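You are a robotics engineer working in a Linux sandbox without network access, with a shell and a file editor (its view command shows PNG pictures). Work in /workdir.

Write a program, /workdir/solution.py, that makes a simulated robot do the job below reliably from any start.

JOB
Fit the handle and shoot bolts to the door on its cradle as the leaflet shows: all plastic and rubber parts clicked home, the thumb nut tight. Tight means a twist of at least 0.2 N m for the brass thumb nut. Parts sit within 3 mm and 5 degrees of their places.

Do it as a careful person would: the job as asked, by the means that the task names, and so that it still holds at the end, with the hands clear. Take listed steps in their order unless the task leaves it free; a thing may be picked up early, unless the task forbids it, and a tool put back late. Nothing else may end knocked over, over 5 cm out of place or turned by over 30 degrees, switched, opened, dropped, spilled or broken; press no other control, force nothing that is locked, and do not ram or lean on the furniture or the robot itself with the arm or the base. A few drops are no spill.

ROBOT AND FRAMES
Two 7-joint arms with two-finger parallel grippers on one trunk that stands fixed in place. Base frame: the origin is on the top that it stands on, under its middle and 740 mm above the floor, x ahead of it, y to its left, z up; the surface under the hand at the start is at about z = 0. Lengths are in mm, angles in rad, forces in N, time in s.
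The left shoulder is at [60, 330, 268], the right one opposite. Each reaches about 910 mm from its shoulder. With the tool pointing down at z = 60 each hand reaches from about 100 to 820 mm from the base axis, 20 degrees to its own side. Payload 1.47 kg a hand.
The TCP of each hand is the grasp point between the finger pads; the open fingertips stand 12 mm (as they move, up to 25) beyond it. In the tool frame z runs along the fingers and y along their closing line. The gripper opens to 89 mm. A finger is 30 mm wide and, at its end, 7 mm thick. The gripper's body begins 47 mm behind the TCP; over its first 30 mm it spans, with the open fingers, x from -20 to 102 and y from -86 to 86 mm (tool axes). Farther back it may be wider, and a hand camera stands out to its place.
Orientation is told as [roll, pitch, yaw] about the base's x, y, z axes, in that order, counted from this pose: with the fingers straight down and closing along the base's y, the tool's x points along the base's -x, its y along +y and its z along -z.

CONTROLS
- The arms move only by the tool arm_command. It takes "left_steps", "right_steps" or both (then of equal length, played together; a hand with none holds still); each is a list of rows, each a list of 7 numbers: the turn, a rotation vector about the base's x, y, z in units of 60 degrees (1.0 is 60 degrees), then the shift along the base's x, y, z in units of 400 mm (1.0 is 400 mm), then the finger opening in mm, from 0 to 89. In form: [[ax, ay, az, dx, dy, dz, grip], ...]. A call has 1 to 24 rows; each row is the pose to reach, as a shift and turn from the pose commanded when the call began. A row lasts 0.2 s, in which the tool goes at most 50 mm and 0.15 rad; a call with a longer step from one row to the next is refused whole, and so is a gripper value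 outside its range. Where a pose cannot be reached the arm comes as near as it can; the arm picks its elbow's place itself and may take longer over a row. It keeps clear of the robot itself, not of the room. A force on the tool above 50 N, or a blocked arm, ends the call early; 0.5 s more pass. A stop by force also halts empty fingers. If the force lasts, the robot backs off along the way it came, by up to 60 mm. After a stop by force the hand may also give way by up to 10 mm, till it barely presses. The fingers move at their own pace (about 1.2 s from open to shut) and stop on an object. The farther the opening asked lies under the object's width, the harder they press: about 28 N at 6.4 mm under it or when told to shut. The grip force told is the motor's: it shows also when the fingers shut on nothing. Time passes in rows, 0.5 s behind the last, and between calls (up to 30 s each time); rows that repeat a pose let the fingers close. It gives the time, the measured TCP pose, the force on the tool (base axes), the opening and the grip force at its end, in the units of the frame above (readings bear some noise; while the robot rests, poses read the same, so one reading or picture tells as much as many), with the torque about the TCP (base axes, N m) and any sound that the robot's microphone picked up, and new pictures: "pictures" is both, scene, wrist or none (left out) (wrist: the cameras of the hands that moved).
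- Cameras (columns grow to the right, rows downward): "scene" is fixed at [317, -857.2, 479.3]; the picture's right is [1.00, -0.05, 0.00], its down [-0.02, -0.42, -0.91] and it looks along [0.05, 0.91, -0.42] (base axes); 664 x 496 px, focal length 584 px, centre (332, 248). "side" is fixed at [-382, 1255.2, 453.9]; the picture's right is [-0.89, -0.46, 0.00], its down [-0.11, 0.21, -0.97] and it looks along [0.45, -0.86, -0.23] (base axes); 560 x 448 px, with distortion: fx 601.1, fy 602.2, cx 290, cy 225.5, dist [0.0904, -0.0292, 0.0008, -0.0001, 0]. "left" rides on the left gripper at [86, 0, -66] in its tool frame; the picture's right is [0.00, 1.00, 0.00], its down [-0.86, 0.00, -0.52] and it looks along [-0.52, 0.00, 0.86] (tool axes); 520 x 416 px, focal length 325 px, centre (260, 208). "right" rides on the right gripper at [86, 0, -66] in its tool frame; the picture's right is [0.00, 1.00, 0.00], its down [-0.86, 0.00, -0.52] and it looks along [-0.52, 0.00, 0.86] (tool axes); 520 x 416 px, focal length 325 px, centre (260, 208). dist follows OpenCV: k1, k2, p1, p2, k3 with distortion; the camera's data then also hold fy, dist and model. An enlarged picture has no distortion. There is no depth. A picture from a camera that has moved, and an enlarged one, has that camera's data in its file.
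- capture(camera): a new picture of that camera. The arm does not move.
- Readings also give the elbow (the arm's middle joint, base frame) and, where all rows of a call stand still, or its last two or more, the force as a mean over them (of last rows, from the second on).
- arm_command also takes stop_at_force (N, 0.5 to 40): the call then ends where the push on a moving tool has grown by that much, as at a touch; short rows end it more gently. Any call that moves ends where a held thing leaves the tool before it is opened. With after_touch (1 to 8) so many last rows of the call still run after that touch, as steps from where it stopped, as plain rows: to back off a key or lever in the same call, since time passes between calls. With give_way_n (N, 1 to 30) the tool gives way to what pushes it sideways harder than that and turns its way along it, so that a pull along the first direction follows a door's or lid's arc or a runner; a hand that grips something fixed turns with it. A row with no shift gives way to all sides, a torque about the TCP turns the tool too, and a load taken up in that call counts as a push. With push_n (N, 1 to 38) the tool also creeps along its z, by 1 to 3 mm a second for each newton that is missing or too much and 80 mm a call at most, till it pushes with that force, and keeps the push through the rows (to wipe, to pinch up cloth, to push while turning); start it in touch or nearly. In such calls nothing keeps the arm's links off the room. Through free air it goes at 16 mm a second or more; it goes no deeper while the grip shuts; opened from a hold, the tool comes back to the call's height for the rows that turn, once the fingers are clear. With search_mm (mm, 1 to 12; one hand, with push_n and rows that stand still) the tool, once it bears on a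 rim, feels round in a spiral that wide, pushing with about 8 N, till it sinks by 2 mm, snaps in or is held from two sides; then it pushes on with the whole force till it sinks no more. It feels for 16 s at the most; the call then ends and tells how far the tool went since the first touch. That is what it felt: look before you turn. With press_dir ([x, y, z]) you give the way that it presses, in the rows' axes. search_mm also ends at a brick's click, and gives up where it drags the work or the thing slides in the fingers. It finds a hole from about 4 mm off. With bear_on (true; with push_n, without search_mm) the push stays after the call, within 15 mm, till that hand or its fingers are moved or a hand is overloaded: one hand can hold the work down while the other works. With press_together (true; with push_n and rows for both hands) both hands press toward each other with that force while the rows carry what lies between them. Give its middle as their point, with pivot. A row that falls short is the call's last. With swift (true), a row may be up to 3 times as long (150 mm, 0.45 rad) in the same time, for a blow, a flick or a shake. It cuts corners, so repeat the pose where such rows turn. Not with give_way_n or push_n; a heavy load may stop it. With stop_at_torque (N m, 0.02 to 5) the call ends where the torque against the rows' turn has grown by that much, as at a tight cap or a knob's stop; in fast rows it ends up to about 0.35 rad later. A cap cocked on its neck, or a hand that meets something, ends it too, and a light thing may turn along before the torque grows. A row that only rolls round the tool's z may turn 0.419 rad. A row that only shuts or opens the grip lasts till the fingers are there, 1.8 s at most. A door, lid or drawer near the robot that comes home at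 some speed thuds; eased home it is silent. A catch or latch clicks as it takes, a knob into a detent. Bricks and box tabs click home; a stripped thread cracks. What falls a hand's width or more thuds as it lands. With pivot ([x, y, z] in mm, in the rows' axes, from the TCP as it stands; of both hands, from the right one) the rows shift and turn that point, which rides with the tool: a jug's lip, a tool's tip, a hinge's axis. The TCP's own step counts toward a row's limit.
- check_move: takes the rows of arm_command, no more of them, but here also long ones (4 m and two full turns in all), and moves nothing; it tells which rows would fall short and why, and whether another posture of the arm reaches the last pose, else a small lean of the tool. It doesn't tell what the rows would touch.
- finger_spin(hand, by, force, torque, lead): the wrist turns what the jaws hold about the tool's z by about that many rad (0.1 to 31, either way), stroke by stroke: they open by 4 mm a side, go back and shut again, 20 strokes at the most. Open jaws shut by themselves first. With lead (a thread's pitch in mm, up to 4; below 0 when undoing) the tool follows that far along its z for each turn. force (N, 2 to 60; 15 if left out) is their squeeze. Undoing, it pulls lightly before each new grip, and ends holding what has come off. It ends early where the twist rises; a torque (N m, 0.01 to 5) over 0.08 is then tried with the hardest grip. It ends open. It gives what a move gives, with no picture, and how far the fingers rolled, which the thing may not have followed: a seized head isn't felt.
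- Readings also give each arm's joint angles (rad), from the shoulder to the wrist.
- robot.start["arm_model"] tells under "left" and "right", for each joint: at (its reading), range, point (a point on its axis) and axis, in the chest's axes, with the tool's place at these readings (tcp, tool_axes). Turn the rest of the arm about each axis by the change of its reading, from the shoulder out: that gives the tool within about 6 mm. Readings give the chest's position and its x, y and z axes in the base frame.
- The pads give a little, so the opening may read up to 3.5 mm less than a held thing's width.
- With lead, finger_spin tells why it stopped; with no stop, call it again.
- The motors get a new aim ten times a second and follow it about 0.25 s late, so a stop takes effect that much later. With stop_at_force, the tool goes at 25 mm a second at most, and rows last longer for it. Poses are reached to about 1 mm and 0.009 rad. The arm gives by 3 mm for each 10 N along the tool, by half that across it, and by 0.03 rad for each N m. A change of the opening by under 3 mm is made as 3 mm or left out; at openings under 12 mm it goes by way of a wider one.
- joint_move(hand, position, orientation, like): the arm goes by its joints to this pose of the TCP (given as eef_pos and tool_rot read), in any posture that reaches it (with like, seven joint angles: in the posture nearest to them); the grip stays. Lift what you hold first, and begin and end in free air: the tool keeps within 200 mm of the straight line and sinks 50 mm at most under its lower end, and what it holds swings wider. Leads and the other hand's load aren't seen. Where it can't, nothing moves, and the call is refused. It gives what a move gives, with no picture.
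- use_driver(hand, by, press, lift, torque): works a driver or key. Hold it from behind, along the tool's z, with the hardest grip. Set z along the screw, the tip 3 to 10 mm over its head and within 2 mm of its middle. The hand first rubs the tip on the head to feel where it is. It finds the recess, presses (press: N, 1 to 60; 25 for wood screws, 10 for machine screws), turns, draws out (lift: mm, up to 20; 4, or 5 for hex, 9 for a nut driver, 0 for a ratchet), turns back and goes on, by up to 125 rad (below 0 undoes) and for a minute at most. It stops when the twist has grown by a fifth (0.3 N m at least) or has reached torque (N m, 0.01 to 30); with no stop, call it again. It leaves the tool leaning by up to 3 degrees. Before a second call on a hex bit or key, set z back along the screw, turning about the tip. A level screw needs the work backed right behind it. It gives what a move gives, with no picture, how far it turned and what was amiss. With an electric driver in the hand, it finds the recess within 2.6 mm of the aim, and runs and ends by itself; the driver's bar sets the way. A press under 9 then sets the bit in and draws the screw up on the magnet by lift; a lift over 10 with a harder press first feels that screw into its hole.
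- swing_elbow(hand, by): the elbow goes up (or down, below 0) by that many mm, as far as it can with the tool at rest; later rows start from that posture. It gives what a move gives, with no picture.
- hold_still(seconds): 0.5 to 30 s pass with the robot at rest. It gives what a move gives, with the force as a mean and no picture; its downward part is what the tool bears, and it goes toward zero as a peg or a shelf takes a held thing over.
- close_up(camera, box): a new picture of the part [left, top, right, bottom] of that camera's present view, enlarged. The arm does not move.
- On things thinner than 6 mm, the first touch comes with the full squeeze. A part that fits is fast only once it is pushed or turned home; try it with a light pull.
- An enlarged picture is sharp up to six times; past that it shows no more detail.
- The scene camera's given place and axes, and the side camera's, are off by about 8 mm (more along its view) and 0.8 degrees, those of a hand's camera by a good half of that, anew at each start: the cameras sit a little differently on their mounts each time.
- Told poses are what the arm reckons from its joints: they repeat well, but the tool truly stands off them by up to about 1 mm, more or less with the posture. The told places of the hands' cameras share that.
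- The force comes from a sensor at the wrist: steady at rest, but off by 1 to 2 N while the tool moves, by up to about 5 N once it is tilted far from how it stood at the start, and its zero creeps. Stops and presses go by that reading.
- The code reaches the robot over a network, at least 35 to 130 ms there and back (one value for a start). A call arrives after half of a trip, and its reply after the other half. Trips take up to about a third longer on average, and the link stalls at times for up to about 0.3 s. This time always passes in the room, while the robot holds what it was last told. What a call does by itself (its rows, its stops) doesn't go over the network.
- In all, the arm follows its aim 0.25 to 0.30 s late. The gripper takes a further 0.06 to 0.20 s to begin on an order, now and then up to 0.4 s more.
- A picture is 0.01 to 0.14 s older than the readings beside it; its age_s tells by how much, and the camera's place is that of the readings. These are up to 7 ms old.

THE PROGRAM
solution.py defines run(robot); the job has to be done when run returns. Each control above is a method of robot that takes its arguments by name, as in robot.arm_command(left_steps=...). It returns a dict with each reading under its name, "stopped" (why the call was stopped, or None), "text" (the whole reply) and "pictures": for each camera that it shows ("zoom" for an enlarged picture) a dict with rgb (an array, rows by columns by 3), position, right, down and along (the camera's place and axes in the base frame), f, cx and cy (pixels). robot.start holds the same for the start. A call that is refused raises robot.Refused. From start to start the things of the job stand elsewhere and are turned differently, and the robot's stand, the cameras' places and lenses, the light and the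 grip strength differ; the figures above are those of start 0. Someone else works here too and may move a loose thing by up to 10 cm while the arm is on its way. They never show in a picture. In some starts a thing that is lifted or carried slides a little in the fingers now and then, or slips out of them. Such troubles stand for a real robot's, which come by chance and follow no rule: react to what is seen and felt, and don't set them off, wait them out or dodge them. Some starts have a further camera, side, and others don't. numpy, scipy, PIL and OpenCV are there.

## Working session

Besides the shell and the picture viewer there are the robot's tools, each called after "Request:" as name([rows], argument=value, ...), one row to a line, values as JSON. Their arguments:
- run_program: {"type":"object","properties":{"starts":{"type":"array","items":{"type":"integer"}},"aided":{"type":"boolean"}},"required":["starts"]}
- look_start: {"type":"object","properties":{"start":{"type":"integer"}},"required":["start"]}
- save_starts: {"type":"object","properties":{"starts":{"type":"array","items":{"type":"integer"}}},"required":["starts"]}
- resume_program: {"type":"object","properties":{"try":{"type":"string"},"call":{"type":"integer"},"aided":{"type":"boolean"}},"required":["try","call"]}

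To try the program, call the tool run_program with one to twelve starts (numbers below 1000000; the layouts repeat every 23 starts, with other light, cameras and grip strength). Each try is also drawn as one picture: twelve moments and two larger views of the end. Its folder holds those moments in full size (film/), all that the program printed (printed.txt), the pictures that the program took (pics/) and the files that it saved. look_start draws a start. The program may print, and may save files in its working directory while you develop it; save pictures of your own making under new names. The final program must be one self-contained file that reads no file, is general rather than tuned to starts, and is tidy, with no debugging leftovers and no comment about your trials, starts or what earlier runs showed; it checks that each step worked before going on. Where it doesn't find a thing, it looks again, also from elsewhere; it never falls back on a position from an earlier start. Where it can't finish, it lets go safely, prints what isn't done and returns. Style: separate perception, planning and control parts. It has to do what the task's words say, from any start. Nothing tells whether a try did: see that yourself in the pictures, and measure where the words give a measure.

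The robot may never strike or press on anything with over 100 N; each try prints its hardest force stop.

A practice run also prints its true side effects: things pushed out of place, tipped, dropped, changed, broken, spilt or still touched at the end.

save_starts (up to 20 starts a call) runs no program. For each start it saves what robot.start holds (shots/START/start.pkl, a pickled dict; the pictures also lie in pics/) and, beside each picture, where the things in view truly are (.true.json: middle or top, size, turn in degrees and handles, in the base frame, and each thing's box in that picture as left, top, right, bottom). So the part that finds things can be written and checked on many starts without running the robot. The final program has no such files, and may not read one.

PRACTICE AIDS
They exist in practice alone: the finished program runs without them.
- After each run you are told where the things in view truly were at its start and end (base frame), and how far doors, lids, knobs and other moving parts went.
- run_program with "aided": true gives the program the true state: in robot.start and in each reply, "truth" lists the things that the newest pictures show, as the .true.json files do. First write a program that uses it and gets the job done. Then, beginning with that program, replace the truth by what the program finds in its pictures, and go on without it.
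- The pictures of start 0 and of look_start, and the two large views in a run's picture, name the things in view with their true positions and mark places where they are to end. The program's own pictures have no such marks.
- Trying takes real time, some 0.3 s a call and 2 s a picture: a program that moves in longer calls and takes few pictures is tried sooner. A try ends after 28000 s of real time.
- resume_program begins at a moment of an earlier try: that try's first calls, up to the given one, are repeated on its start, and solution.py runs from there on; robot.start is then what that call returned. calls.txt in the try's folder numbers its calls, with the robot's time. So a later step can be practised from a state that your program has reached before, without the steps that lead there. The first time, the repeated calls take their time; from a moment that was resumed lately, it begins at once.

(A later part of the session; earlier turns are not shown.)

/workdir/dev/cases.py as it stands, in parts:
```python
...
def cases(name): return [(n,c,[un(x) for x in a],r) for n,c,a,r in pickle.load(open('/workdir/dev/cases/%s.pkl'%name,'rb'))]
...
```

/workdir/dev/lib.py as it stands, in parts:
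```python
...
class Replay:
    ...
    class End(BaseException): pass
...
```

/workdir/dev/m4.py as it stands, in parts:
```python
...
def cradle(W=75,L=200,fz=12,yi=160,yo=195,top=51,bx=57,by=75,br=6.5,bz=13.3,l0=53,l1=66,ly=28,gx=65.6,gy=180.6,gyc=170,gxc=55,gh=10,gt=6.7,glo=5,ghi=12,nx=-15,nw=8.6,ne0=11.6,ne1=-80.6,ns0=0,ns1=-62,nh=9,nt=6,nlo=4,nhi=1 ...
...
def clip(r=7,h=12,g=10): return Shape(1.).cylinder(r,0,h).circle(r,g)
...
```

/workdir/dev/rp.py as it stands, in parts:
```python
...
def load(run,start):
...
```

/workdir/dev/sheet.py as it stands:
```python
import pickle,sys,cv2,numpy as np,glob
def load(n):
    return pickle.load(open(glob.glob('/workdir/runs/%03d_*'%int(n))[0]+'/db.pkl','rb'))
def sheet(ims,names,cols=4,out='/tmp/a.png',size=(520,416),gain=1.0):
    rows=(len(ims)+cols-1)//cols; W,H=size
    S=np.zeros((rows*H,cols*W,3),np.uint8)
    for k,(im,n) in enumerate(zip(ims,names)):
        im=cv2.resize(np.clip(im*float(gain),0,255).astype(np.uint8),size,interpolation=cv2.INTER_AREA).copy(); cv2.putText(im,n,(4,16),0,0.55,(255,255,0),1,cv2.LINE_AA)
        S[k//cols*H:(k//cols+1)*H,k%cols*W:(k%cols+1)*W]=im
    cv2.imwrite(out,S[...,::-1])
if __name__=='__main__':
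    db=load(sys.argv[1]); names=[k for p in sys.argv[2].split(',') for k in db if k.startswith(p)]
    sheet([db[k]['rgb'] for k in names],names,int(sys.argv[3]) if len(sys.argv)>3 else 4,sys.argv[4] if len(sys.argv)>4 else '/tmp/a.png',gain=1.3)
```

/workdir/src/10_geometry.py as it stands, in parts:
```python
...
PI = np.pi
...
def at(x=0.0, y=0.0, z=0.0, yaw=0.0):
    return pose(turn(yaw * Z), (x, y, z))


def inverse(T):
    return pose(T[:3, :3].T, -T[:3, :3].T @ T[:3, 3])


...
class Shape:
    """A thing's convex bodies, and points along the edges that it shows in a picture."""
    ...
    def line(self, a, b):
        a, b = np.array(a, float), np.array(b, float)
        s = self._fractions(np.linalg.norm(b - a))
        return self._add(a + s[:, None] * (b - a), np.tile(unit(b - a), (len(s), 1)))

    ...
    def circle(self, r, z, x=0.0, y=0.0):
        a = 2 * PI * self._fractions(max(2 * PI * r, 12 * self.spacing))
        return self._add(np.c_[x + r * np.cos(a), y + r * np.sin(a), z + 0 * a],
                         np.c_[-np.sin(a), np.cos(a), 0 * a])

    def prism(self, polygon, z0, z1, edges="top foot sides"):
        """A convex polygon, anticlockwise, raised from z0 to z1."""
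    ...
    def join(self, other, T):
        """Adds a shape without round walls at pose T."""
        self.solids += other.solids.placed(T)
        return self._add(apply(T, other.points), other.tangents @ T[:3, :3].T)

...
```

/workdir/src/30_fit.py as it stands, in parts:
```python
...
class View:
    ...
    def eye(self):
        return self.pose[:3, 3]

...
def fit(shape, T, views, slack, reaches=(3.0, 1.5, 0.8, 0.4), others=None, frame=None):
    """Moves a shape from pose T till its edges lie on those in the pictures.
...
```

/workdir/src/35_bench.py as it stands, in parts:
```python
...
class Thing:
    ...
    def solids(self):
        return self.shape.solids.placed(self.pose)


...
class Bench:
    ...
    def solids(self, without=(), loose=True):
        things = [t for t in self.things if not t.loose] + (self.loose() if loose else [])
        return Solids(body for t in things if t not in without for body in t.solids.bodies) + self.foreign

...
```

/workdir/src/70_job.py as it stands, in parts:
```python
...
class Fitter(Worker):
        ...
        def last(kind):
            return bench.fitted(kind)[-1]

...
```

```bash
cd /workdir && cat dev/lib.py | head -120; cat dev/rp.py; cat dev/trace.py; cat dev/record.py
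```

```text
import glob,pickle,sys,json
for _f in sorted(glob.glob('/workdir/src/*.py')): exec(compile(open(_f).read(),_f,'exec'))
sys.path.insert(0,'/workdir/dev')
from sheet import load,sheet
np.set_printoptions(precision=2,suppress=True,linewidth=170)
def draw(view,items,scale=1,others=None):
    im=cv2.resize(np.clip(view.rgb,0,255).astype(np.uint8),None,fx=scale,fy=scale,interpolation=cv2.INTER_CUBIC).copy()
    for shape,T in items:
        P,t=edges_in_sight(shape,T,view,others)
        for u in view.project(P): cv2.circle(im,tuple(int(v) for v in ((u+.5)*scale-.5)*16),10,(0,255,0),-1,cv2.LINE_AA,4)
    return im
def tri(obs):
    A=np.zeros((3,3));b=np.zeros(3)
    for v,u in obs:
        d=v.rays(np.array(u,float))[0];M=np.eye(3)-np.outer(d,d);A+=M;b+=M@v.eye
    return np.linalg.solve(A,b)
def measure(build,dims,free,T,groups,slack,reaches=(2,1,.6,.4,.3),corr=None,others=None,perview=0,verbose=True):
    """fit dims+pose (+ per-hand camera corrections)"""
    dims=dict(dims); T0=T; hands=list(corr) if corr else []
    nv=len(groups); n=6+len(free)+6*len(hands)+(3*nv if perview else 0); off=np.zeros((nv,3))
    for reach in np.repeat(reaches,3):
        S=build(**dims); S2=[build(**{**dims,k:dims[k]+1e-4}) for k in free]
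        J=[];r=[];w=[];fl=[]
        for iv,v in enumerate(groups):
            if corr and v.hand in corr: v.pose=v.told@corr[v.hand]
            Tv=shifted(T,off[iv])
            eye=apply(inverse(Tv),v.eye); P,t=S.edges(eye)
            Pw=apply(Tv,P); tw=t@T[:3,:3].T
            ok=~S.solids.hide(P,eye,-.12)&v.covers(Pw)&~v.blockers.hide(Pw,v.eye,1)&(np.abs((tw*unit(Pw-v.eye)).sum(1))<.96)
            if others is not None: ok&=~others.hide(Pw,v.eye,-.2)
            if not ok.any(): continue
            a,o,c=find_edges(v,Pw[ok],tw[ok],reach)
            j=np.zeros((ok.sum(),n)); j[:,:6]=np.c_[np.cross(Pw[ok]-T[:3,3],a),a]
            for k,s2 in enumerate(S2):
                P2=s2.edges(eye)[0]
                if len(P2)==len(P): j[:,6+k]=(((P2-P)[ok]@T[:3,:3].T)*a).sum(1)/1e-4
            if corr and v.hand in corr:
                k=6+len(free)+6*hands.index(v.hand); R=v.pose[:3,:3]
                j[:,k:k+6]=-np.c_[np.cross(Pw[ok]-v.eye,a)@R,a@R]
            if perview: k=n-3*nv+3*iv; j[:,k:k+3]=a
            J.append(j);r.append(o);w.append(c);fl.append(np.full(len(o),max(.08,.5*v.pixel_size(T[:3,3]))))
        J=np.vstack(J);r=np.concatenate(r);c=np.concatenate(w);fl=np.concatenate(fl)
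        pr=np.r_[1/np.square(slack),np.full(len(free),.3),np.tile([1e2]*3+[.01]*3,len(hands)),np.full(3*nv if perview else 0,1/(perview or 1)**2)]
        dr=np.zeros(n); dr[:6]=difference(T,T0)
        if perview: dr[n-3*nv:]=off.ravel()
        st=np.zeros(n)
        for sh in (1,.6,.4,.3):
            sc=np.maximum(sh*reach,fl); W=c/(1+((r-J@st)/sc)**2)**2/(2*sc)**2
            st=np.linalg.solve(J.T@(W[:,None]*J)+np.diag(pr),J.T@(W*r)-pr*dr)
        T=moved(T,st[:6])
        for k,f in enumerate(free): dims[f]+=st[6+k]
        for i,h in enumerate(hands):
            k=6+len(free)+6*i; corr[h]=corr[h]@pose(turn(st[k:k+3]),st[k+3:k+6])
        if perview: off+=st[n-3*nv:].reshape(-1,3)
    res=r-J@st
    if verbose:
        print('pose',T[:3,3],np.degrees(turn_vector(T[:3,:3])),'score %.2f'%np.mean(c*np.exp(-(res/.35)**2)),'medres %.3f'%np.median(np.abs(res[c>.5])))
        print({k:round(float(dims[k]),2) for k in free})
        for h in hands: print(h,np.degrees(turn_vector(corr[h][:3,:3])),corr[h][:3,3])
        if perview: print('off',off.round(2).tolist())
    return T,dims,off
def views(db,prefix,corr=None):
    out=[]
    for k,p in db.items():
        if k.startswith(prefix) and k[len(prefix):].lstrip('_').replace('_','').lstrip('-').isdigit() or k==prefix:
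            v=View(p,corr[p['hand']] if corr else None); v.hand=p['hand']; v.name=k; v.tool=pose(p['pose'][1],p['pose'][0]); v.p=p
            b=Shape(50).box(-17,17,43,75,-50,13).box(-17,17,-75,-43,-50,13); v.blockers=b.solids.placed(v.tool); out.append(v)
    return out
def readlog(run,start=None):
    d=glob.glob('/workdir/runs/%03d_start%s'%(run,'*' if start is None else start))[0]; out=[]
    with open(d+'/log.pkl','rb') as f:
        while True:
            try: n,kw,r=pickle.load(f)
            except EOFError: return out
            out.append((n,kw,r))
def unpack(r):
    return dict(r,pictures={k:dict(p,rgb=cv2.imdecode(p['rgb'],1)) for k,p in r['pictures'].items()})
class Replay:
    class Refused(Exception): pass
    class End(BaseException): pass
    def __init__(s,log): s.log=log; s.start=unpack(log[0][2]); s.n=0
    def __getattr__(s,name):
        def call(**kw):
            s.n+=1
            if s.n>=len(s.log): raise s.End('end of log')
            n,k,r=s.log[s.n]
            if n!=name: raise s.End('call %d: %s but log has %s'%(s.n,name,n))
            if isinstance(r,str): raise s.Refused(r)
            return unpack(r)
        return call
def survey(run,start):
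    log=readlog(run,start); rp=Replay(log); rig=Rig(rp); out=[]
    while rp.n+1<len(log):
        n,kw,r=log[rp.n+1]
        if n=='close_up':
            h=rig.hands[kw['camera']=='right']; v=h.overview(); v.hand=h; out.append(v)
        else:
            try: rig.call(n)
            except rp.Refused: pass
    return rig,out
"""replay of a run with its own solution.py; load(run,start) -> (namespace, go)"""
import glob,io,contextlib,sys
import lib
def load(run,start):
    d=glob.glob('/workdir/runs/%03d_start%s'%(run,start))[0]
    text=open(d+'/solution.py').read(); text=text[:text.index('\nVERBOSE=True')]
    ns={'__name__':'replayed'}; exec(compile(text,'old','exec'),ns)
    rp=lib.Replay(lib.readlog(run,start)); ns['RP']=rp
    def go():
        try: ns['run'](rp)
        except rp.End as e: print('END',e)
    return ns,go
VERBOSE=True
def _fmt(v):
    if isinstance(v,Fit): return 'Fit(%s s%.2f n%d)'%(_fmt(v.pose),v.score,v.seen)
    if isinstance(v,Grip): return 'Grip(%s %s w%.0f/%.0f room%.1f hold%s -> %s)'%(v.hand.name[0],_fmt(v.tool),v.width,v.opening,v.room,apply(inverse(v.part)@v.tool,fingertip(v.width)*Z).round(1).tolist(),_fmt(v.part))
    if isinstance(v,np.ndarray) and v.shape==(4,4): return '[%.1f %.1f %.1f y%.1f t%.1f]'%(*v[:3,3],np.degrees(yaw_of(v)),np.degrees(angle(v[:3,2],Z)))
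    if isinstance(v,np.ndarray): return str(v.round(1).tolist())
    if isinstance(v,Thing): return '%s@%s'%(v.kind.name if v.kind else 'thing',_fmt(v.pose))
    if isinstance(v,(Kind,Hand)): return v.name
    if isinstance(v,float): return '%.2f'%v
    if isinstance(v,Berth): return 'B'+_fmt(v.pose)
    if isinstance(v,(tuple,list)): return '('+' '.join(_fmt(x) for x in v[:4])+')'
    if isinstance(v,(View,Solids,Shape,Planner,dict)): return '.'
    return str(v)
_depth=[0]; _pics=[0]
def _draw(view,shape,T,others,tag):
    im=np.clip(view.rgb,0,255).astype(np.uint8).copy()
    P,t=edges_in_sight(shape,T,view,others)
    for u in view.project(P): cv2.circle(im,tuple(int(v) for v in u*16),10,(0,255,0),-1,cv2.LINE_AA,4)
    _pics[0]+=1; name='f%03d_%s'%(_pics[0],tag); cv2.imwrite(name+'.jpg',im[...,::-1]); return name
def _wrapf(name,getargs):
    f=globals()[name]
    def g(*a,**k):
        _depth[0]+=1
        try: r=f(*a,**k)
        finally: _depth[0]-=1
        if _depth[0]==0 or name=='fit' and _depth[0]==100:
            shape,T,views,others=getargs(*a,**k); tag=''
            if isinstance(r,Fit):
                tag=' '.join(_draw(v,shape,r.pose,others,name) for v in views[:2])
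                kinds=[q for q in KINDS if q.shape is shape]
                if kinds: tag+=' share '+_fmt([outline_share(kinds[0],r.pose,v,others) for v in views[:2]])+' misfit %.1f'%kinds[0].misfit(r.pose,T)
            print('  >',name,_fmt(T),'=',_fmt(r),tag)
        return r
    globals()[name]=g
_wrapf('fit',lambda shape,T,views,slack,reaches=None,others=None,frame=None:(shape,T,views,others))
_wrapf('best_fit',lambda shape,poses,views,slack,reaches,others=None:(shape,poses[0] if poses else np.eye(4),views,others))
_wrapf('pose_from_one',lambda kind,hint,view,others:(kind.shape,hint,[view],others))
_wrapf('pose_from_two',lambda kind,hints,views,others:(kind.shape,hints[0],views,others))
_wrapf('pose_in_hand',lambda kind,T,tool,view:(kind.shape,T,[view],None))
_wrapf('find_door',lambda view,c,a,b:(DOOR,at(*c),[view],None))
def _wrapm(cls,name,quiet=False,after=None):
    f=getattr(cls,name)
    def g(self,*a,**k):
        t=_tm.process_time()
        if not quiet: print('==',name,*map(_fmt,a))
        _depth[0]+=quiet
        try: r=f(self,*a,**k)
        finally: _depth[0]-=quiet
        if r is not None and not quiet or name in('journey','placement','touch','shove'): print('  <',name,_fmt(r),'%.1fs'%(_tm.process_time()-t))
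        if after: after(self,_tm.process_time()-t)
        return r
    setattr(cls,name,g)
def _show(b,t): print('  scan %.1fs:'%t,'; '.join('%s%s %.2f %s t%.0f'%('' if p in b.loose() else '?',p.kind.name,p.score,p.middle.round().astype(int).tolist(),np.degrees(angle(p.pose[:3,2],Z))) for p in b.things if p.kind and p.loose))
_wrapm(Bench,'scan',True,_show)
for _n in('journey','placement','touch','shove'): _wrapm(Planner,_n,True)
for _n in('calibrate','inspect','pick','place','recover','make_room','shove','lower'): _wrapm(Worker,_n)
for _n in('fit_parts','seat_under','press','tighten','try_twist','carry_door','clear_cradle'): _wrapm(Fitter,_n)
_mc=mount_correction
def mount_correction(s):
    r=_mc(s); print('  mount',np.degrees(turn_vector(r[0][:3,:3])),r[0][:3,3],_fmt(r[1]),'spread %.2f'%r[2]); return r
_sas=seat_as_seen
def seat_as_seen(seat,*a):
    _depth[0]+=1
    try: r=_sas(seat,*a)
    finally: _depth[0]-=1
    fit(a[0].shape,shifted(a[0].pose,(r-seat)[:3,3]),a[1],(0.002,0.002,0.02,.3,.3,0.3),(1,.4),a[2]); print('  seat shift',(r-seat)[:3,3]); return r
import pickle as _pk, time as _tm, traceback as _tb
def _j(v): return ','.join(map(str,v))
class _Rec:
    def __init__(s,r):
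        s.r=r; s.Refused=r.Refused; s.start=dict(r.start); s.n=0; s.f=open('log.pkl','wb'); s.t0=_tm.time(); s.now=s.start.get('time',0)
        s.put(('start',None,s.start))
    def put(s,e):
        n,kw,r=e
        if isinstance(r,dict):
            r=dict(r); r['pictures']={k:dict(p,rgb=cv2.imencode('.png',p['rgb'],[cv2.IMWRITE_PNG_COMPRESSION,1])[1]) for k,p in (r.get('pictures') or {}).items()}
        _pk.dump((n,kw,r),s.f); s.f.flush()
    def __getattr__(s,name):
        def call(**kw):
            s.n+=1
            try: r=getattr(s.r,name)(**kw)
            except s.r.Refused as ex:
                s.put((name,kw,str(ex))); print('#%d'%s.n,name,'REFUSED',ex); raise
            s.put((name,kw,dict(r))); s.now=r.get('time',s.now)
            if VERBOSE and name not in('close_up','capture','check_move'):
                hs=[h for h in('left','right') if kw.get('hand')==h or h+'_steps' in kw]
                extra={k:v for k,v in r.items() if not k.startswith(('left_','right_','chest')) and 'allow a turn' not in k and not k.startswith('stopped') and k not in('text','pictures','time','stopped','truth')}
                print('#%d t%.1f'%(s.n,r['time']),name[:5],{k:v for k,v in kw.items() if not k.endswith('_steps') and k not in('like','position','orientation','hand')} or '',*['%s %s %s F%s g%.1f/%.0f'%(h[0],_j(r[h+'_eef_pos']),_j(r[h+'_tool_rot']),_j(r[h+'_force']),r[h+'_finger_gap'],r[h+'_gripper_force']) for h in hs],(r['stopped'] or '').replace('stopped in row','STOP').replace('the force on the tool changed by as much as was asked','F').split('; the commanded')[0][:150],extra or '')
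            return r
        return call
VERBOSE=globals().get('VERBOSE',True)
_run=run
def run(robot):
    global REC
    np.set_printoptions(precision=2,suppress=True,linewidth=200)
    REC=r=_Rec(robot)
    import contextlib
    with open('out.txt','w',buffering=1) as f, contextlib.redirect_stdout(f):
        try: _run(r); err=''
        except Exception: err=_tb.format_exc(); print(err)
    print(err[-900:])
    print('END calls',r.n,'sim',r.now,'real %.0f'%(_tm.time()-r.t0),'cpu %.0f'%_tm.process_time())
```

```bash
cd /workdir && python dev/v.py 40 41 395 860 1 | cut -c1-230 | grep -v "^  scan" | head -150
```

```text
  > fit Fit([207.1 -89.3 17.0 y-14.1 t0.2] s0.59 n219) f105 share (0.98) misfit 3.3
#280 t416.6 arm_c  r 266.9,-104.3,72.9 -0.004,0.314,-0.248 F-0.2,0.0,0.3 g0.0/20 STOP 2 (right hand): the held thing left the tool
417 == recover right
418 the fingers don't hold the shoot bolt as they should
418 == inspect shoot bolt@[207.6 -89.5 13.0 y-14.1 t0.2]
  > pose_from_one Fit([206.5 -89.0 17.0 y-15.6 t0.2] s0.70 n249) f106 share (0.99) misfit 6.1
  > pose_from_two Fit([205.9 -89.1 16.5 y-15.7 t4.1] s0.68 n498) f107 f108 share (1.00 0.88) misfit 1.3
  < journey (6.26 Grip(l [265.1 -107.2 42.2 y164.3 t176.1] w12/28 room8.5 hold[62.0, -0.3, 3.9]) Grip(l [242.1 -313.5 99.5 y-89.3 t172.0] w12/21 room1.8 hold[62.0, -0.3, 3.9] -> [239.6 -375.5 78.0 y90.7 t180.0])) 0.2s
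  > fit Fit([206.2 -88.6 20.3 y-15.6 t176.0] s0.61 n245) f109 share (0.94) misfit 1.8
#300 joint_move REFUSED it found no way there; nothing moved
461 == recover left
  < placement Grip(l [578.6 -9.8 30.1 y-120.0 t172.0] w14/23 room2.4 hold[62.0, -0.3, 4.1]) 0.3s
#309 t468.5 arm_c {saf: 3} l 578.6,-9.4,26.4 0.14,-0.002,1.045 F0.9,-0.4,0.3 g12.0/28 STOP 11 (left hand): F
471 the left arm was stopped: row 16 (row 16: the arm would meet the other arm; short by 6.0 mm and 0.052 rad)
471 == inspect shoot bolt@[212.5 -45.9 17.0 y-13.8 t0.0]
  > pose_from_one Fit([212.8 -43.3 7.0 y-13.9 t0.1] s0.68 n232) f110 share (0.98) misfit 10.3
  < journey (inf None None) 4.7s
473 == make_room shoot bolt@[212.8 -43.3 7.0 y-13.9 t0.1] (B[239.6 -375.5 70.2 y90.7 t0.0])
473 == inspect shoot bolt@[212.8 -43.3 7.0 y-13.9 t0.1]
  > pose_from_one Fit([213.4 -43.6 7.0 y-13.9 t0.1] s0.71 n232) f111 share (0.98) misfit 0.7
  > pose_from_two Fit([394.4 -91.2 18.2 y166.1 t18.8] s0.58 n502) f112 f113 share (0.92 0.93) misfit 205.5
  < journey (5.94 Grip(r [336.9 -82.1 42.6 y-12.1 t165.6] w12/28 room5.6 hold[62.3, -0.3, 3.9]) Grip(r [242.1 -317.6 99.2 y-90.7 t167.2] w12/21 room1.8 hold[62.3, -0.3, 3.9] -> [239.6 -375.5 78.0 y90.7 t180.0])) 0.2s
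  > fit Fit([395.0 -91.4 21.8 y165.5 t161.3] s0.40 n250) f114 share (0.67) misfit 3.3
  > pose_in_hand Fit([239.1 -375.9 111.2 y91.4 t180.0] s0.47 n210) f115 share (0.73) misfit 2.2
  > fit Fit([258.3 -372.6 66.1 y-0.3 t0.3] s0.62 n361) f116 share (0.90) misfit 0.1
  seat shift [-1.26  2.97  0.  ]
  > fit Fit([273.3 -372.9 52.1 y0.1 t0.0] s0.58 n189) f117
  seat shift [0.51 3.   0.  ]
#334 t511.3 arm_c {saf: 3} r 243.2,-314.0,104.8 0.138,-0.178,1.546 F0.3,0.3,0.0 g12.0/27 STOP 4 (right hand): F
#335 t512.7 arm_c {'push_n': 6, 'give_way_n': 1.5} r 243.7,-314.1,104.2 0.138,-0.18,1.548 F-0.4,-0.3,5.1 g12.0/28
#337 t514.5 arm_c {saf: 3} r 244.1,-314.1,104.3 0.139,-0.178,1.548 F-0.1,0.2,1.0 g12.0/28 STOP 2 (right hand): F
#338 t531.7 arm_c {'push_n': 8, 'search_mm': 3} r 243.5,-312.0,103.1 0.132,-0.178,1.571 F1.4,-0.1,7.4 g12.0/28  {'the right tool went since the first touch': [-1.4, 2.2, -1.0]}
#340 t533.5 arm_c {saf: 3} r 242.9,-311.1,103.2 0.138,-0.178,1.562 F0.5,0.5,0.6 g12.0/28 STOP 2 (right hand): F
#341 t542.1 arm_c {'push_n': 8, 'search_mm': 3} r 240.0,-308.3,98.4 0.153,-0.197,1.515 F-1.3,0.1,1.6 g12.0/28 STOP 4 (right hand): sank {'the right tool went since the first touch': [-2.9, 2.7, -4.9]}
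  > fit Fit([238.4 -372.1 74.0 y90.3 t179.9] s0.17 n237) f118 share (0.38) misfit 0.8
545 == inspect shoot bolt@[238.3 -372.5 74.0 y90.1 t180.0]
  > pose_from_one Fit([234.0 -371.7 74.0 y88.5 t179.9] s0.44 n222) f119 share (0.84) misfit 4.6
  > pose_from_two Fit([233.1 -371.5 75.1 y88.0 t178.8] s0.59 n461) f120 f121 share (0.83 0.94) misfit 5.8
  > fit Fit([258.9 -375.6 66.1 y0.1 t0.3] s0.63 n721) f122 f123 share (0.98 0.71) misfit 0.2
  seat shift [-0.64 -0.14  0.  ]
  > fit Fit([273.8 -375.0 52.1 y0.1 t0.0] s0.69 n757) f124 f125
  seat shift [0.96 0.91 0.  ]
  < journey (8.25 Grip(r [235.6 -311.3 99.4 y-91.6 t161.7] w12/28 room0.5 hold[52.2, -0.0, 4.0]) Grip(r [238.9 -315.4 102.6 y-89.3 t162.0] w12/21 room4.0 hold[52.2, 0.0, 4.0] -> [239.6 -375.5 74.2 y90.7 t0.0])) 0.1s
  > fit Fit([233.5 -370.5 71.3 y88.1 t1.2] s0.54 n219) f126 share (0.77) misfit 1.1
#353 t562.2 arm_c {saf: 3} r 236.2,-309.5,98.9 0.024,0.314,1.55 F-1.6,0.5,1.0 g28.0/0 STOP 12 (right hand): F
  > pose_in_hand Fit([238.5 -376.5 106.5 y90.6 t0.3] s0.51 n101) f127 share (0.81) misfit 1.6
  > fit Fit([258.8 -374.9 66.1 y0.5 t0.3] s0.60 n197) f128 share (0.98) misfit 0.5
  seat shift [-0.72  0.41  0.  ]
  > fit Fit([272.9 -374.8 52.1 y0.2 t0.0] s0.55 n142) f129
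  seat shift [-0.24  1.07  0.  ]
#362 t571.8 arm_c {saf: 3} r 239.5,-313.3,106.8 0.002,0.314,1.581 F-0.1,0.8,0.9 g12.0/28 STOP 4 (right hand): F
#363 t573.2 arm_c {'push_n': 6, 'give_way_n': 1.5} r 239.9,-313.0,106.7 0.002,0.314,1.583 F-1.7,-0.1,5.7 g12.0/28
#365 t575.0 arm_c {saf: 3} r 241.0,-313.4,106.8 0.002,0.316,1.583 F-0.2,0.4,0.9 g12.0/28 STOP 2 (right hand): F
#366 t592.2 arm_c {'push_n': 8, 'search_mm': 3} r 241.6,-310.1,104.3 0.0,0.311,1.585 F-3.2,2.1,7.6 g12.0/28  {'the right tool went since the first touch': [0.1, 2.8, -2.6]}
#368 t593.9 arm_c {saf: 3} r 242.5,-311.1,104.6 0.0,0.314,1.585 F-0.5,0.3,0.9 g12.0/28 STOP 2 (right hand): F
#369 t598.7 arm_c {'push_n': 8, 'search_mm': 3} r 240.9,-309.1,99.1 0.005,0.295,1.583 F-0.6,0.4,1.4 g12.0/28 STOP 4 (right hand): sank {'the right tool went since the first touch': [-1.7, 1.6, -5.4]}
  > fit Fit([239.5 -375.4 70.2 y90.4 t0.2] s0.53 n236) f130 share (0.76) misfit 1.4
602 == inspect shoot bolt@[239.5 -375.4 70.2 y90.4 t0.2]
  > pose_from_one Fit([239.5 -375.2 70.2 y90.4 t0.2] s0.44 n215) f131 share (0.72) misfit 0.3
  > pose_from_two Fit([239.4 -375.9 71.2 y90.5 t2.0] s0.53 n446) f132 f133 share (0.71 0.87) misfit 1.3
  > fit Fit([259.2 -375.8 66.1 y-0.3 t0.3] s0.37 n706) f134 f135 share (0.84 0.50) misfit 0.1
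  seat shift [-0.32 -0.2   0.  ]
  > fit Fit([273.9 -375.2 52.1 y0.1 t0.0] s0.65 n751) f136 f137
  seat shift [1.03 0.68 0.  ]
608 == fit_parts shoot bolt (B[279.6 -375.6 70.2 y-90.4 t0.0])
608 == inspect shoot bolt@[544.7 -61.4 5.0 y59.9 t179.9]
  > pose_from_one Fit([542.2 -61.1 -0.0 y60.1 t0.1] s0.69 n251) f138 share (1.00) misfit 3.7
  > pose_from_two Fit([541.6 -65.0 -9.6 y59.9 t5.8] s0.61 n502) f139 f140 share (0.89 0.99) misfit 11.1
  < journey (inf None None) 0.2s
629 == make_room shoot bolt@[541.6 -65.0 -9.6 y59.9 t5.8] (B[279.6 -375.6 70.2 y-90.4 t0.0])
629 == shove shoot bolt@[541.6 -65.0 -9.6 y59.9 t5.8]
629   < shove None 0.9s
629   < shove False 0.9s
629 no way was found to take the shoot bolt
629 == inspect shoot bolt@[541.6 -65.0 -9.6 y59.9 t5.8]
  > pose_from_one Fit([542.5 -61.0 -0.0 y60.0 t0.2] s0.70 n251) f141 share (1.00) misfit 11.1
  > pose_from_two Fit([542.7 -61.1 -0.4 y60.1 t6.6] s0.73 n502) f142 f143 share (1.00 1.00) misfit 1.1
  < journey (8.30 Grip(r [574.0 -7.6 27.1 y-119.9 t178.6] w12/28 room1.1 hold[62.0, 0.0, 1.9]) Grip(r [275.5 -437.5 101.5 y89.6 t172.0] w12/21 room3.7 hold[62.0, 0.0, 1.9] -> [279.6 -375.6 78.0 y-90.4 t180.0])) 0.2s
654 == make_room shoot bolt@[542.7 -61.1 -0.4 y60.1 t6.6] (B[279.6 -375.6 70.2 y-90.4 t0.0])
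654 == shove shoot bolt@[542.7 -61.1 -0.4 y60.1 t6.6]
654   < shove (right [523.7 20.9 25.4 y-90.0 t180.0] [20.0, 0.0, 0.0] False) 2.8s
#401 t666.2 arm_c {saf: 2} r 523.7,21.4,24.5 -0.004,0.004,1.571 F-0.3,0.8,0.7 g0.0/21 STOP 20 (right hand): F
670 == inspect shoot bolt@[566.1 -61.2 -0.4 y60.1 t6.6]
  > pose_from_one Fit([541.9 -61.4 0.0 y60.0 t0.0] s0.62 n249) f144 share (1.00) misfit 24.3
  > pose_from_two Fit([542.1 -61.7 -0.5 y60.1 t4.2] s0.71 n498) f145 f146 share (1.00 1.00) misfit 1.1
  < journey (inf None None) 0.2s
680 == make_room shoot bolt@[542.1 -61.7 -0.5 y60.1 t4.2] (B[279.6 -375.6 70.2 y-90.4 t0.0])
680 == shove shoot bolt@[542.1 -61.7 -0.5 y60.1 t4.2]
680   < shove (right [523.2 20.2 25.3 y-90.0 t180.0] [20.0, 0.0, 0.0] False) 14.5s
#410 t701.8 arm_c {saf: 2} r 523.8,20.7,24.5 0.002,0.002,1.571 F-0.7,0.7,0.9 g0.0/21 STOP 20 (right hand): F
705 == inspect shoot bolt@[565.1 -61.7 -0.5 y60.1 t4.2]
  > pose_from_one Fit([542.1 -61.3 0.0 y60.1 t0.0] s0.65 n249) f147 share (1.00) misfit 23.1
  > pose_from_two Fit([542.6 -61.7 -0.3 y60.2 t3.7] s0.73 n498) f148 f149 share (1.00 1.00) misfit 1.9
  < journey (inf None None) 0.2s
715 == make_room shoot bolt@[542.6 -61.7 -0.3 y60.2 t3.7] (B[279.6 -375.6 70.2 y-90.4 t0.0])
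715 == shove shoot bolt@[542.6 -61.7 -0.3 y60.2 t3.7]
715   < shove (right [538.9 -67.6 30.0 y-0.0 t180.0] [20.0, 0.0, 0.0] True) 6.9s
#419 t730.2 arm_c {saf: 2} r 540.0,-67.6,28.3 -0.004,0.0,3.14 F-0.2,0.2,1.1 g0.0/21 STOP 20 (right hand): F
735 == inspect shoot bolt@[562.8 -61.9 -0.3 y60.2 t3.7]
  > pose_from_one Fit([554.7 -61.1 0.0 y61.9 t0.0] s0.60 n251) f150 share (1.00) misfit 13.9
  > pose_from_two Fit([554.9 -61.5 -0.9 y62.0 t5.7] s0.70 n498) f151 f152 share (1.00 1.00) misfit 1.6
  < journey (9.15 Grip(r [584.8 -7.3 26.7 y-118.0 t177.7] w12/23 room0.4 hold[62.0, -0.0, 1.9]) Grip(r [275.5 -437.5 101.5 y89.6 t172.0] w12/21 room3.7 hold[62.0, 0.0, 1.9] -> [279.6 -375.6 78.0 y-90.4 t180.0])) 0.2s
  > fit Fit([555.1 -59.4 2.9 y61.9 t174.3] s0.52 n248) f153 share (0.97) misfit 2.1
#431 t752.0 arm_c {saf: 3} r 585.6,-5.4,26.1 0.046,-0.002,1.082 F-0.5,1.0,0.5 g22.7/0 STOP 12 (right hand): F
  > pose_in_hand Fit([279.6 -376.1 111.4 y-90.2 t179.6] s0.57 n177) f154 share (0.94) misfit 0.4
  > fit Fit([260.4 -375.3 66.1 y-0.0 t0.3] s0.43 n225) f155 share (0.58) misfit 0.1
  seat shift [0.77 0.25 0.  ]
  > fit Fit([275.5 -375.8 52.0 y0.1 t0.0] s0.70 n175) f156
  seat shift [2.66 0.13 0.  ]
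  > fit Fit([280.6 -375.2 74.0 y-89.8 t179.8] s0.60 n217) f157 share (0.95) misfit 0.9
768 == inspect shoot bolt@[280.6 -375.2 74.0 y-89.8 t179.8]
  > pose_from_one Fit([279.3 -374.5 74.0 y-89.6 t179.7] s0.60 n219) f158 share (0.87) misfit 1.5
  > pose_from_two Fit([279.1 -374.6 74.2 y-89.7 t177.6] s0.66 n458) f159 f160 share (0.86 0.94) misfit 1.7
  > fit Fit([259.5 -375.2 66.1 y0.2 t0.3] s0.51 n690) f161 f162 share (0.87 0.86) misfit 0.2
  seat shift [-0.09  0.33  0.  ]
  > fit Fit([274.7 -374.9 52.1 y0.1 t0.0] s0.63 n783) f163 f164
  seat shift [1.87 1.03 0.  ]
780 done: put the shoot bolts on their pins
780 == fit_parts clip (B[239.6 -375.5 74.0 y0.1 t0.0] B[279.6 -375.6 74.0 y0.1 t0.0]) 
780 == inspect clip@[240.4 -792.7 14.1 y0.0 t0.1]
  > pose_from_one Fit([242.2 -788.3 14.1 y0.0 t0.2] s0.83 n104) f165 share (1.00) misfit 4.8
  < journey (3.88 Grip(r [239.3 -793.3 43.1 y-120.0 t169.8] w14/30 room1.5 hold[0.0, 10.4, 3.8]) Grip(r [233.9 -377.0 105.6 y-164.9 t170.0] w14/23 room4.0 hold[0.0, 10.4, 3.8] -> [239.6 -375.5 76.5 y105.1 t0.0])) 1.1s
  > fit Fit([242.8 -787.3 14.1 y150.1 t0.4] s0.85 n153) f166 share (0.98) misfit 1.1
  > pose_in_hand Fit([239.2 -374.9 108.1 y105.1 t0.2] s0.65 n105) f167 share (0.88) misfit 0.9
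  > fit Fit([260.2 -375.7 66.1 y0.2 t0.3] s0.60 n132) f168 share (0.88) misfit 0.3
  seat shift [ 0.64 -0.24  0.  ]
#461 t802.1 arm_c {saf: 3} r 236.2,-378.0,104.1 0.002,0.175,0.264 F-0.6,0.8,1.1 g14.0/27 STOP 4 (right hand): F
  > fit Fit([240.7 -375.7 75.8 y105.2 t0.1] s0.92 n152) f169 share (0.86) misfit 0.5
  > fit Fit([260.2 -374.8 66.1 y0.0 t0.3] s0.41 n300) f170 share (0.79) misfit 0.1
  seat shift [0.59 0.71 0.  ]
804 == press clip@[240.7 -375.7 75.8 y105.2 t0.1] B[240.2 -374.8 74.0 y0.1 t0.0]
804   < touch (right [240.2 -374.8 110.6 y-135.0 t180.0]) 0.1s
#468 t811.7 arm_c {'push_n': 13, 'give_way_n': 2} r 240.4,-374.7,111.1 -0.004,-0.003,0.783 F-2.4,0.6,12.4 g0.0/22
#469 t813.5 arm_c {'push_n': 25, 'give_way_n': 2} r 239.7,-374.1,109.4 -0.011,0.002,0.784 F-1.8,0.4,22.8 g0.0/22  {'heard': 'snap'}
816 == inspect clip@[104.3 -585.4 0.0 y0.0 t0.1]
  > pose_from_one Fit([107.3 -584.8 0.0 y0.0 t0.1] s0.86 n153) f171 share (1.00) misfit 3.0
  < journey (3.36 Grip(r [117.0 -587.4 27.7 y165.0 t179.9] w14/30 room2.0 hold[0.0, -10.0, 2.0]) Grip(r [289.2 -373.0 104.2 y-164.9 t180.0] w14/23 room4.5 hold[-0.0, -10.0, 2.0] -> [279.6 -375.6 76.5 y105.1 t0.0])) 0.5s
  > fit Fit([108.6 -585.1 0.1 y75.0 t0.2] s0.88 n152) f172 share (1.00) misfit 1.4
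  > pose_in_hand Fit([280.1 -373.7 107.4 y105.3 t0.4] s0.77 n106) f173 share (1.00) misfit 0.8
  > fit Fit([260.9 -374.0 66.1 y-0.1 t0.3] s0.35 n274) f174 share (0.85) misfit 0.2
  seat shift [1.3  1.66 0.  ]
#487 t835.7 arm_c {saf: 3} r 291.0,-372.2,108.9 -0.007,-0.002,0.269 F-0.3,0.5,0.4 g14.0/28 STOP 4 (right hand): F
#488 t837.1 arm_c {'push_n': 6, 'give_way_n': 1.5} r 291.8,-372.1,102.9 -0.007,0.002,0.263 F-1.2,0.6,7.6 g14.0/28
  > fit Fit([281.6 -374.6 75.7 y105.0 t0.2] s0.87 n152) f175 share (0.96) misfit 1.0
  > fit Fit([261.3 -374.8 66.1 y0.3 t0.3] s0.81 n204) f176 share (0.92) misfit 0.4
  seat shift [1.73 0.91 0.  ]
840 == press clip@[281.6 -374.6 75.7 y105.0 t0.2] B[281.3 -374.7 74.0 y0.1 t0.0]
840   < touch (right [281.3 -374.7 110.6 y-135.0 t180.0]) 0.1s
#496 t847.3 arm_c {'push_n': 13, 'give_way_n': 2} r 282.2,-374.8,110.8 0.0,-0.007,0.784 F-1.2,0.4,12.5 g0.0/22
#497 t849.1 arm_c {'push_n': 25, 'give_way_n': 2} r 282.5,-374.6,109.3 -0.004,-0.002,0.784 F-1.9,-0.7,23.9 g0.0/22  {'heard': 'snap'}
```

```bash
cd /workdir && cat dev/show.py; python dev/show.py 40 41 111 112 113 115 132 133
```

```text
"""show.py RUN START n n n ...: sheet of overlay frames -> /tmp/a.png"""
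from PIL import Image
import glob,sys
run,start=int(sys.argv[1]),sys.argv[2]
ims=[Image.open(glob.glob('/workdir/runs/%03d_start%s/f%03d_*'%(run,start,int(k)))[0]).resize((416,333)) for k in sys.argv[3:]]
c=min(len(ims),3 if len(ims)!=4 else 2); r=-(-len(ims)//c)
s=Image.new('RGB',(416*c,333*r))
for k,i in enumerate(ims): s.paste(i,((k%c)*416,(k//c)*333))
s.save('/tmp/a.png')
```

View /tmp/a.png

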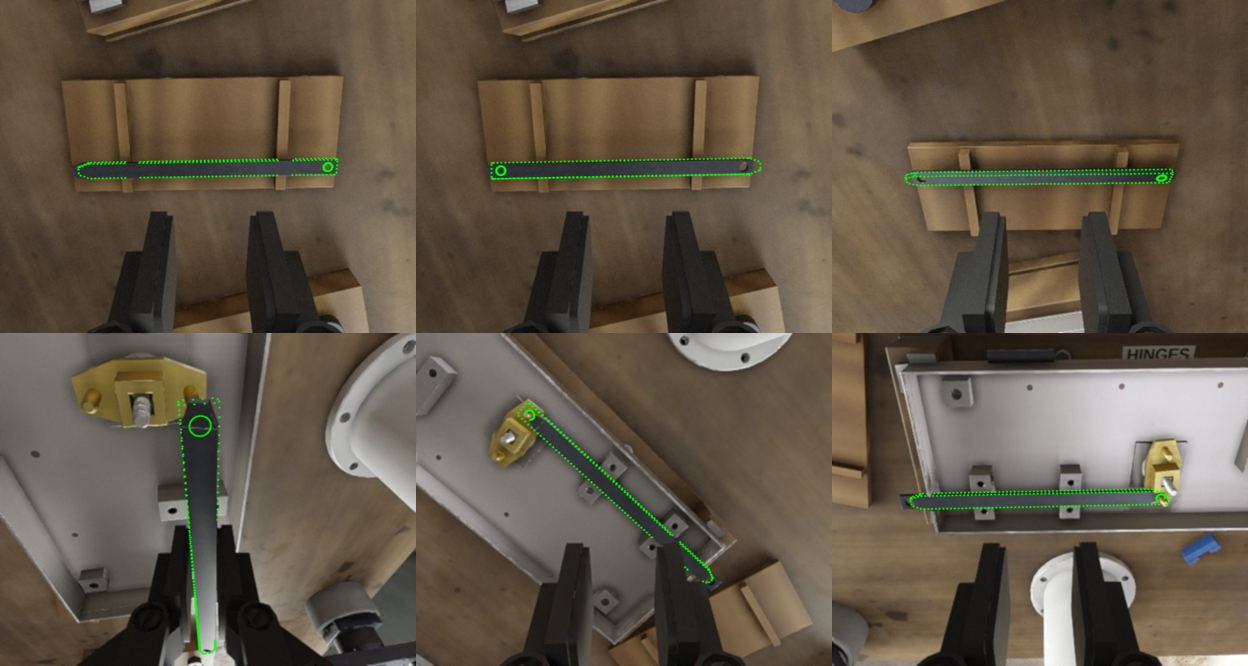

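```bash
cd /workdir && cat dev/sasdump.py; cat dev/cases.py | head -40; ls dev/cases | head; df -h /workdir /tmp | cat; ls runs/0{30,31,33,37,39,40}_start*/log.pkl | wc -l
```

```text
import sys; sys.path.insert(0,'/workdir/dev')
import rp,numpy as np,time,re,pickle
ns,go=rp.load(int(sys.argv[1]),sys.argv[2]); globals().update({k:v for k,v in ns.items() if k!='__name__'})
old=ns['seat_as_seen']; out=[]
def sas(seat,anchor,views,others):
    r=old(seat,anchor,views,others)
    slack=(0.002, 0.002, 0.01 if anchor.kind is None else 0.03, 1.5, 1.5, 0.3)
    fits=[fit(anchor.shape,anchor.pose,views,slack,(3,1.5,.8,.4),others)]+[fit(anchor.shape,shifted(anchor.pose,s),views,slack,(2,1,.4),others) for s in grid((0,0,0),2.4,2.4,2.4)]
    name=anchor.kind.name if anchor.kind else {id(DOOR):'door',id(CRADLE):'cradle',id(BOARD):'board'}[id(anchor.shape)]
    out.append((RP.n,name,views[0].camera,len(views),seat[:3,3],views[0].pose,np.array([(*(f.pose@inverse(anchor.pose)@seat-seat)[:2,3],f.score,f.seen) for f in fits])))
    return r
ns['seat_as_seen']=sas
go()
pickle.dump(out,open('/tmp/sas_%s_%s.pkl'%tuple(sys.argv[1:3]),'wb'))
"""cases.py NAME... : reruns dumped pose calls with the present source; prints those that change"""
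from lib import *
def un(a):
    if isinstance(a,list): return [un(x) for x in a]
    if isinstance(a,tuple):
        if a[0]=='kind': return next(k for k in KINDS if k.name==a[1])
        if a[0]=='solids': return Solids(a[1])
        v=View.__new__(View); _,v.camera,v.told,v.pose,v.f,v.centre,v.rgb,b=a; v.size=np.array(v.rgb.shape[1::-1]); v.blockers=Solids(b); v._blurred={}; v._fields={}; return v
    return a
def d(k,f): return '%s y%.0f t%.0f s%.2f n%d'%(apply(f[0],k.middle).round(1).tolist(),np.degrees(yaw_of(f[0])),np.degrees(angle(f[0][:3,2],Z)),f[1],f[2])
def cases(name): return [(n,c,[un(x) for x in a],r) for n,c,a,r in pickle.load(open('/workdir/dev/cases/%s.pkl'%name,'rb'))]
if __name__=='__main__':
  for name in sys.argv[1:]:
    for n,c,a,r in cases(name):
        f=globals()[n](*a); k=a[0]
        if k.misfit(f.pose,r[0])>1.5: print(name,c,n[5:],k.name,d(k,r),'->',d(k,f))
21_0.pkl
21_4.pkl
25_0.pkl
Filesystem      Size  Used Avail Use% Mounted on
/dev/vda        252G  9.3G   72G  12% /
/dev/vda        252G  9.3G   72G  12% /
36
```

```bash
cd /workdir && cat > dev/boltdump.py <<'EOF'
"""boltdump.py RUN START -> dev/cases/b_RUN_START.pkl : bolt pose calls and door views"""
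import sys; sys.path.insert(0,'/workdir/dev')
import rp,numpy as np,pickle,cv2,io,contextlib
cv2.setNumThreads(1)
ns,go=rp.load(int(sys.argv[1]),sys.argv[2]); RP=ns['RP']; out=[]
def pk(a):
    if isinstance(a,ns['Kind']): return ('kind',a.name)
    if isinstance(a,ns['Solids']): return ('solids',a.bodies)
    if isinstance(a,ns['View']): return ('view',a.camera,a.told,a.pose,a.f,a.centre,np.clip(a.rgb,0,255).astype(np.uint8),a.blockers.bodies)
    if isinstance(a,list): return [pk(x) for x in a]
    return a
def hook(name):
    old=ns[name]
    def f(kind,*a):
        r=old(kind,*a)
        if kind is ns['BOLT']: out.append((name,RP.n,[pk(x) for x in (kind,*a)],tuple(r)))
        return r
    ns[name]=f
for n in('pose_from_one','pose_from_two','pose_in_hand'): hook(n)
F=ns['Fitter']; sd=F.see_door; last=[]
sw=ns['Worker'].sweep
def sweep(self,*a,**k):
    r=sw(self,*a,**k); last[:]=r; return r
ns['Worker'].sweep=sweep
def see_door(self):
    r=sd(self); out.append(('door',RP.n,[pk(list(last)),self.bench.cradle.pose,pk(self.bench.solids([self.bench.door,self.bench.cradle]))],r)); return r
F.see_door=see_door
fp=F.fit_parts
def fit_parts(self,kind,*a,**k):
    if kind is ns['CLIP']: raise RP.End('clips')
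    return fp(self,kind,*a,**k)
F.fit_parts=fit_parts
with contextlib.redirect_stdout(io.StringIO()) as s:
    try: go()
    except Exception as e: print('ERR',repr(e))
print(sys.argv[1:],len(out),s.getvalue()[-60:].replace('\n','|'))
pickle.dump(out,open('/workdir/dev/cases/b_%s_%s.pkl'%tuple(sys.argv[1:3]),'wb'))
EOF
ls -d runs/0{40,39,37,33,31,30}_start* | sed 's|runs/0||; s|_start| |' | sort -r > /tmp/list.txt; (OMP_NUM_THREADS=1 OPENBLAS_NUM_THREADS=1 xargs -P2 -L1 python dev/boltdump.py < /tmp/list.txt > /tmp/boltdump.log 2>&1 &) ; sleep 420; cat /tmp/boltdump.log
```

```text
['40', '47'] 10 e spindle|done: put the shoot bolts on their pins|END clips|
['40', '48'] 10 e spindle|done: put the shoot bolts on their pins|END clips|
['40', '46'] 10 e spindle|done: put the shoot bolts on their pins|END clips|
['40', '42'] 9 he washer on; tighten the thumb nut; click the buffers home|
['40', '40'] 11 e spindle|done: put the shoot bolts on their pins|END clips|
['40', '41'] 28 hoot bolt|done: put the shoot bolts on their pins|END clips|
['39', '39'] 11 e spindle|done: put the shoot bolts on their pins|END clips|
['39', '38'] 10 e spindle|done: put the shoot bolts on their pins|END clips|
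['39', '37'] 10 e spindle|done: put the shoot bolts on their pins|END clips|
['39', '36'] 14 e spindle|done: put the shoot bolts on their pins|END clips|
['39', '35'] 10 e spindle|done: put the shoot bolts on their pins|END clips|
```

```bash
cd /workdir && cat > dev/boltends.py <<'EOF'
from cases import *
import os
OUT=[(-7, -6), (188, -6), (196, -3), (196, 3), (188, 6), (-7, 6)]
def ends():
    s=Shape(0.6).prism(OUT,0,3.8,"")
    for z in (0,3.8):
        s.circle(3.35,z)
        for a,b in zip(OUT,OUT[1:]+OUT[:1]):
            if abs(a[0]-b[0])<20: s.line((*a,z),(*b,z))
    return s
E=ends()
def allfits(T,views,others):
    out=[]
    for flip in (0,1):
        for x in range(-15,16,3):
            G=T@(at(189,yaw=PI) if flip else np.eye(4))@at(x)
            f=fit(E,G,views,(0.002,0.002,0.002,2,.7,.5),(2,1,.5),others,frame=G)
            out.append((flip,(inverse(T@(at(189,yaw=PI) if flip else np.eye(4)))@f.pose)[0,3],f.score,f.seen))
    return np.array(out)
if __name__=='__main__':
  for fn in sorted(glob.glob('/workdir/dev/cases/b_*.pkl')):
    name=os.path.basename(fn)[:-4]
    if sys.argv[1:] and name not in sys.argv[1:]: continue
    row=[]
    for n,c,a,r in cases(name):
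        if n=='door': continue
        views=a[2] if n=='pose_from_two' else [a[2]] if n=='pose_from_one' else [a[3]]
        others=None if n=='pose_in_hand' else a[3]
        A=allfits(r[0],views,others); own=(A[:,0]==0)&(np.abs(A[:,1])<2.5)
        o=A[own][A[own][:,2].argmax()] if own.any() else np.zeros(4); w=A[~own][A[~own][:,2].argmax()]
        row.append('%s%s %.2f/%.2f%s'%({'pose_from_one':'1','pose_from_two':'2','pose_in_hand':'H'}[n],'D' if 60<r[0][2,3]<90 else '',o[2],w[2],'(%d,%.0f)!'%(w[0],w[1]) if w[2]>o[2] else ''))
    print(name,' '.join(row))
EOF
cd dev && timeout 500 python boltends.py; cat /tmp/boltdump.log | wc -l
```

```text
b_37_30 1 0.80/0.37 H 0.57/0.39 1D 0.67/0.45 2D 0.54/0.40 1 0.81/0.38 1 0.74/0.34 2 0.73/0.39 H 0.82/0.54 1D 0.76/0.39 2D 0.62/0.34
b_37_31 1 0.34/0.31 1 0.30/0.32(0,12)! 2 0.24/0.23 1 0.48/0.42 H 0.72/0.43 1D 0.78/0.42 2D 0.70/0.40 1 0.33/0.33(0,10)! 1 0.32/0.54(1,3)! 2 0.36/0.49(0,4)! H 0.69/0.46 H 0.64/0.45 1D 0.82/0.51 2D 0.69/0.35
b_37_33 
b_39_34 1 0.75/0.45 H 0.80/0.41 1D 0.70/0.44 2D 0.65/0.40 1 0.77/0.38 H 0.77/0.45 H 0.81/0.36 1D 0.35/0.40(0,3)! 2D 0.58/0.29 H 0.76/0.43 1D 0.80/0.51 2D 0.63/0.37
b_39_35 1 0.72/0.46 H 0.64/0.40 1D 0.59/0.43 2D 0.64/0.40 1 0.70/0.52 H 0.72/0.37 1D 0.64/0.37 2D 0.67/0.38
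b_39_36 1 0.69/0.44 H 0.58/0.43 1D 0.59/0.29 2D 0.55/0.26 1 0.45/0.44 H 0.73/0.36 H 0.75/0.33 1D 0.42/0.46(0,-3)! 2D 0.66/0.38 H 0.56/0.43 1D 0.77/0.39 2D 0.59/0.32
b_39_37 1 0.76/0.40 H 0.62/0.39 1D 0.58/0.39 2D 0.56/0.32 1 0.79/0.42 H 0.75/0.42 1D 0.76/0.41 2D 0.70/0.34
b_39_38 1 0.72/0.48 H 0.67/0.47 1D 0.76/0.46 2D 0.69/0.36 1 0.72/0.50 H 0.71/0.54 1D 0.73/0.34 2D 0.70/0.27
b_39_39 1 0.81/0.54 H 0.88/0.46 1D 0.86/0.54 2D 0.79/0.42 1 0.79/0.52 H 0.71/0.35 1D 0.78/0.44 2D 0.75/0.42
b_40_40 1 0.77/0.51 H 0.78/0.50 1D 0.72/0.41 2D 0.75/0.41 1 0.76/0.49 H 0.84/0.41 1D 0.71/0.36 2D 0.62/0.35
b_40_41 1 0.57/0.37 1 0.53/0.32 2 0.52/0.34 1 0.43/0.37 1 0.42/0.35 2 0.13/0.46(1,5)! H 0.15/0.58(1,0)! 1D 0.32/0.65(1,-4)! 2D 0.33/0.59(1,-4)! H 0.25/0.92(1,-4)! 1D 0.23/0.59(1,-8)! 2D 0.25/0.51(1,-9)! 1 0.77/0.32 2 0.40/0.34 1 0.75/0.36 2 0.68/0.32 1 0.66/0.31 2 0.67/0.31 1 0.72/0.35 2 0.71/0.33 1 0.59/0.29 2 0.62/0.29 H 0.64/0.37 1D 0.61/0.27 2D 0.65/0.26
b_40_42 
b_40_46 1 0.80/0.43 H 0.64/0.43 1D 0.76/0.36 2D 0.62/0.34 1 0.81/0.46 H 0.71/0.42 1D 0.75/0.39 2D 0.63/0.33
b_40_47 1 0.68/0.34 H 0.56/0.38 1D 0.72/0.36 2D 0.72/0.33 1 0.76/0.42 H 0.63/0.41 1D 0.71/0.50 2D 0.67/0.39
b_40_48 1 0.77/0.44 H 0.65/0.41 1D 0.82/0.40 2D 0.75/0.38 1 0.79/0.54 H 0.75/0.40 1D 0.70/0.45 2D 0.72/0.37
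15
```

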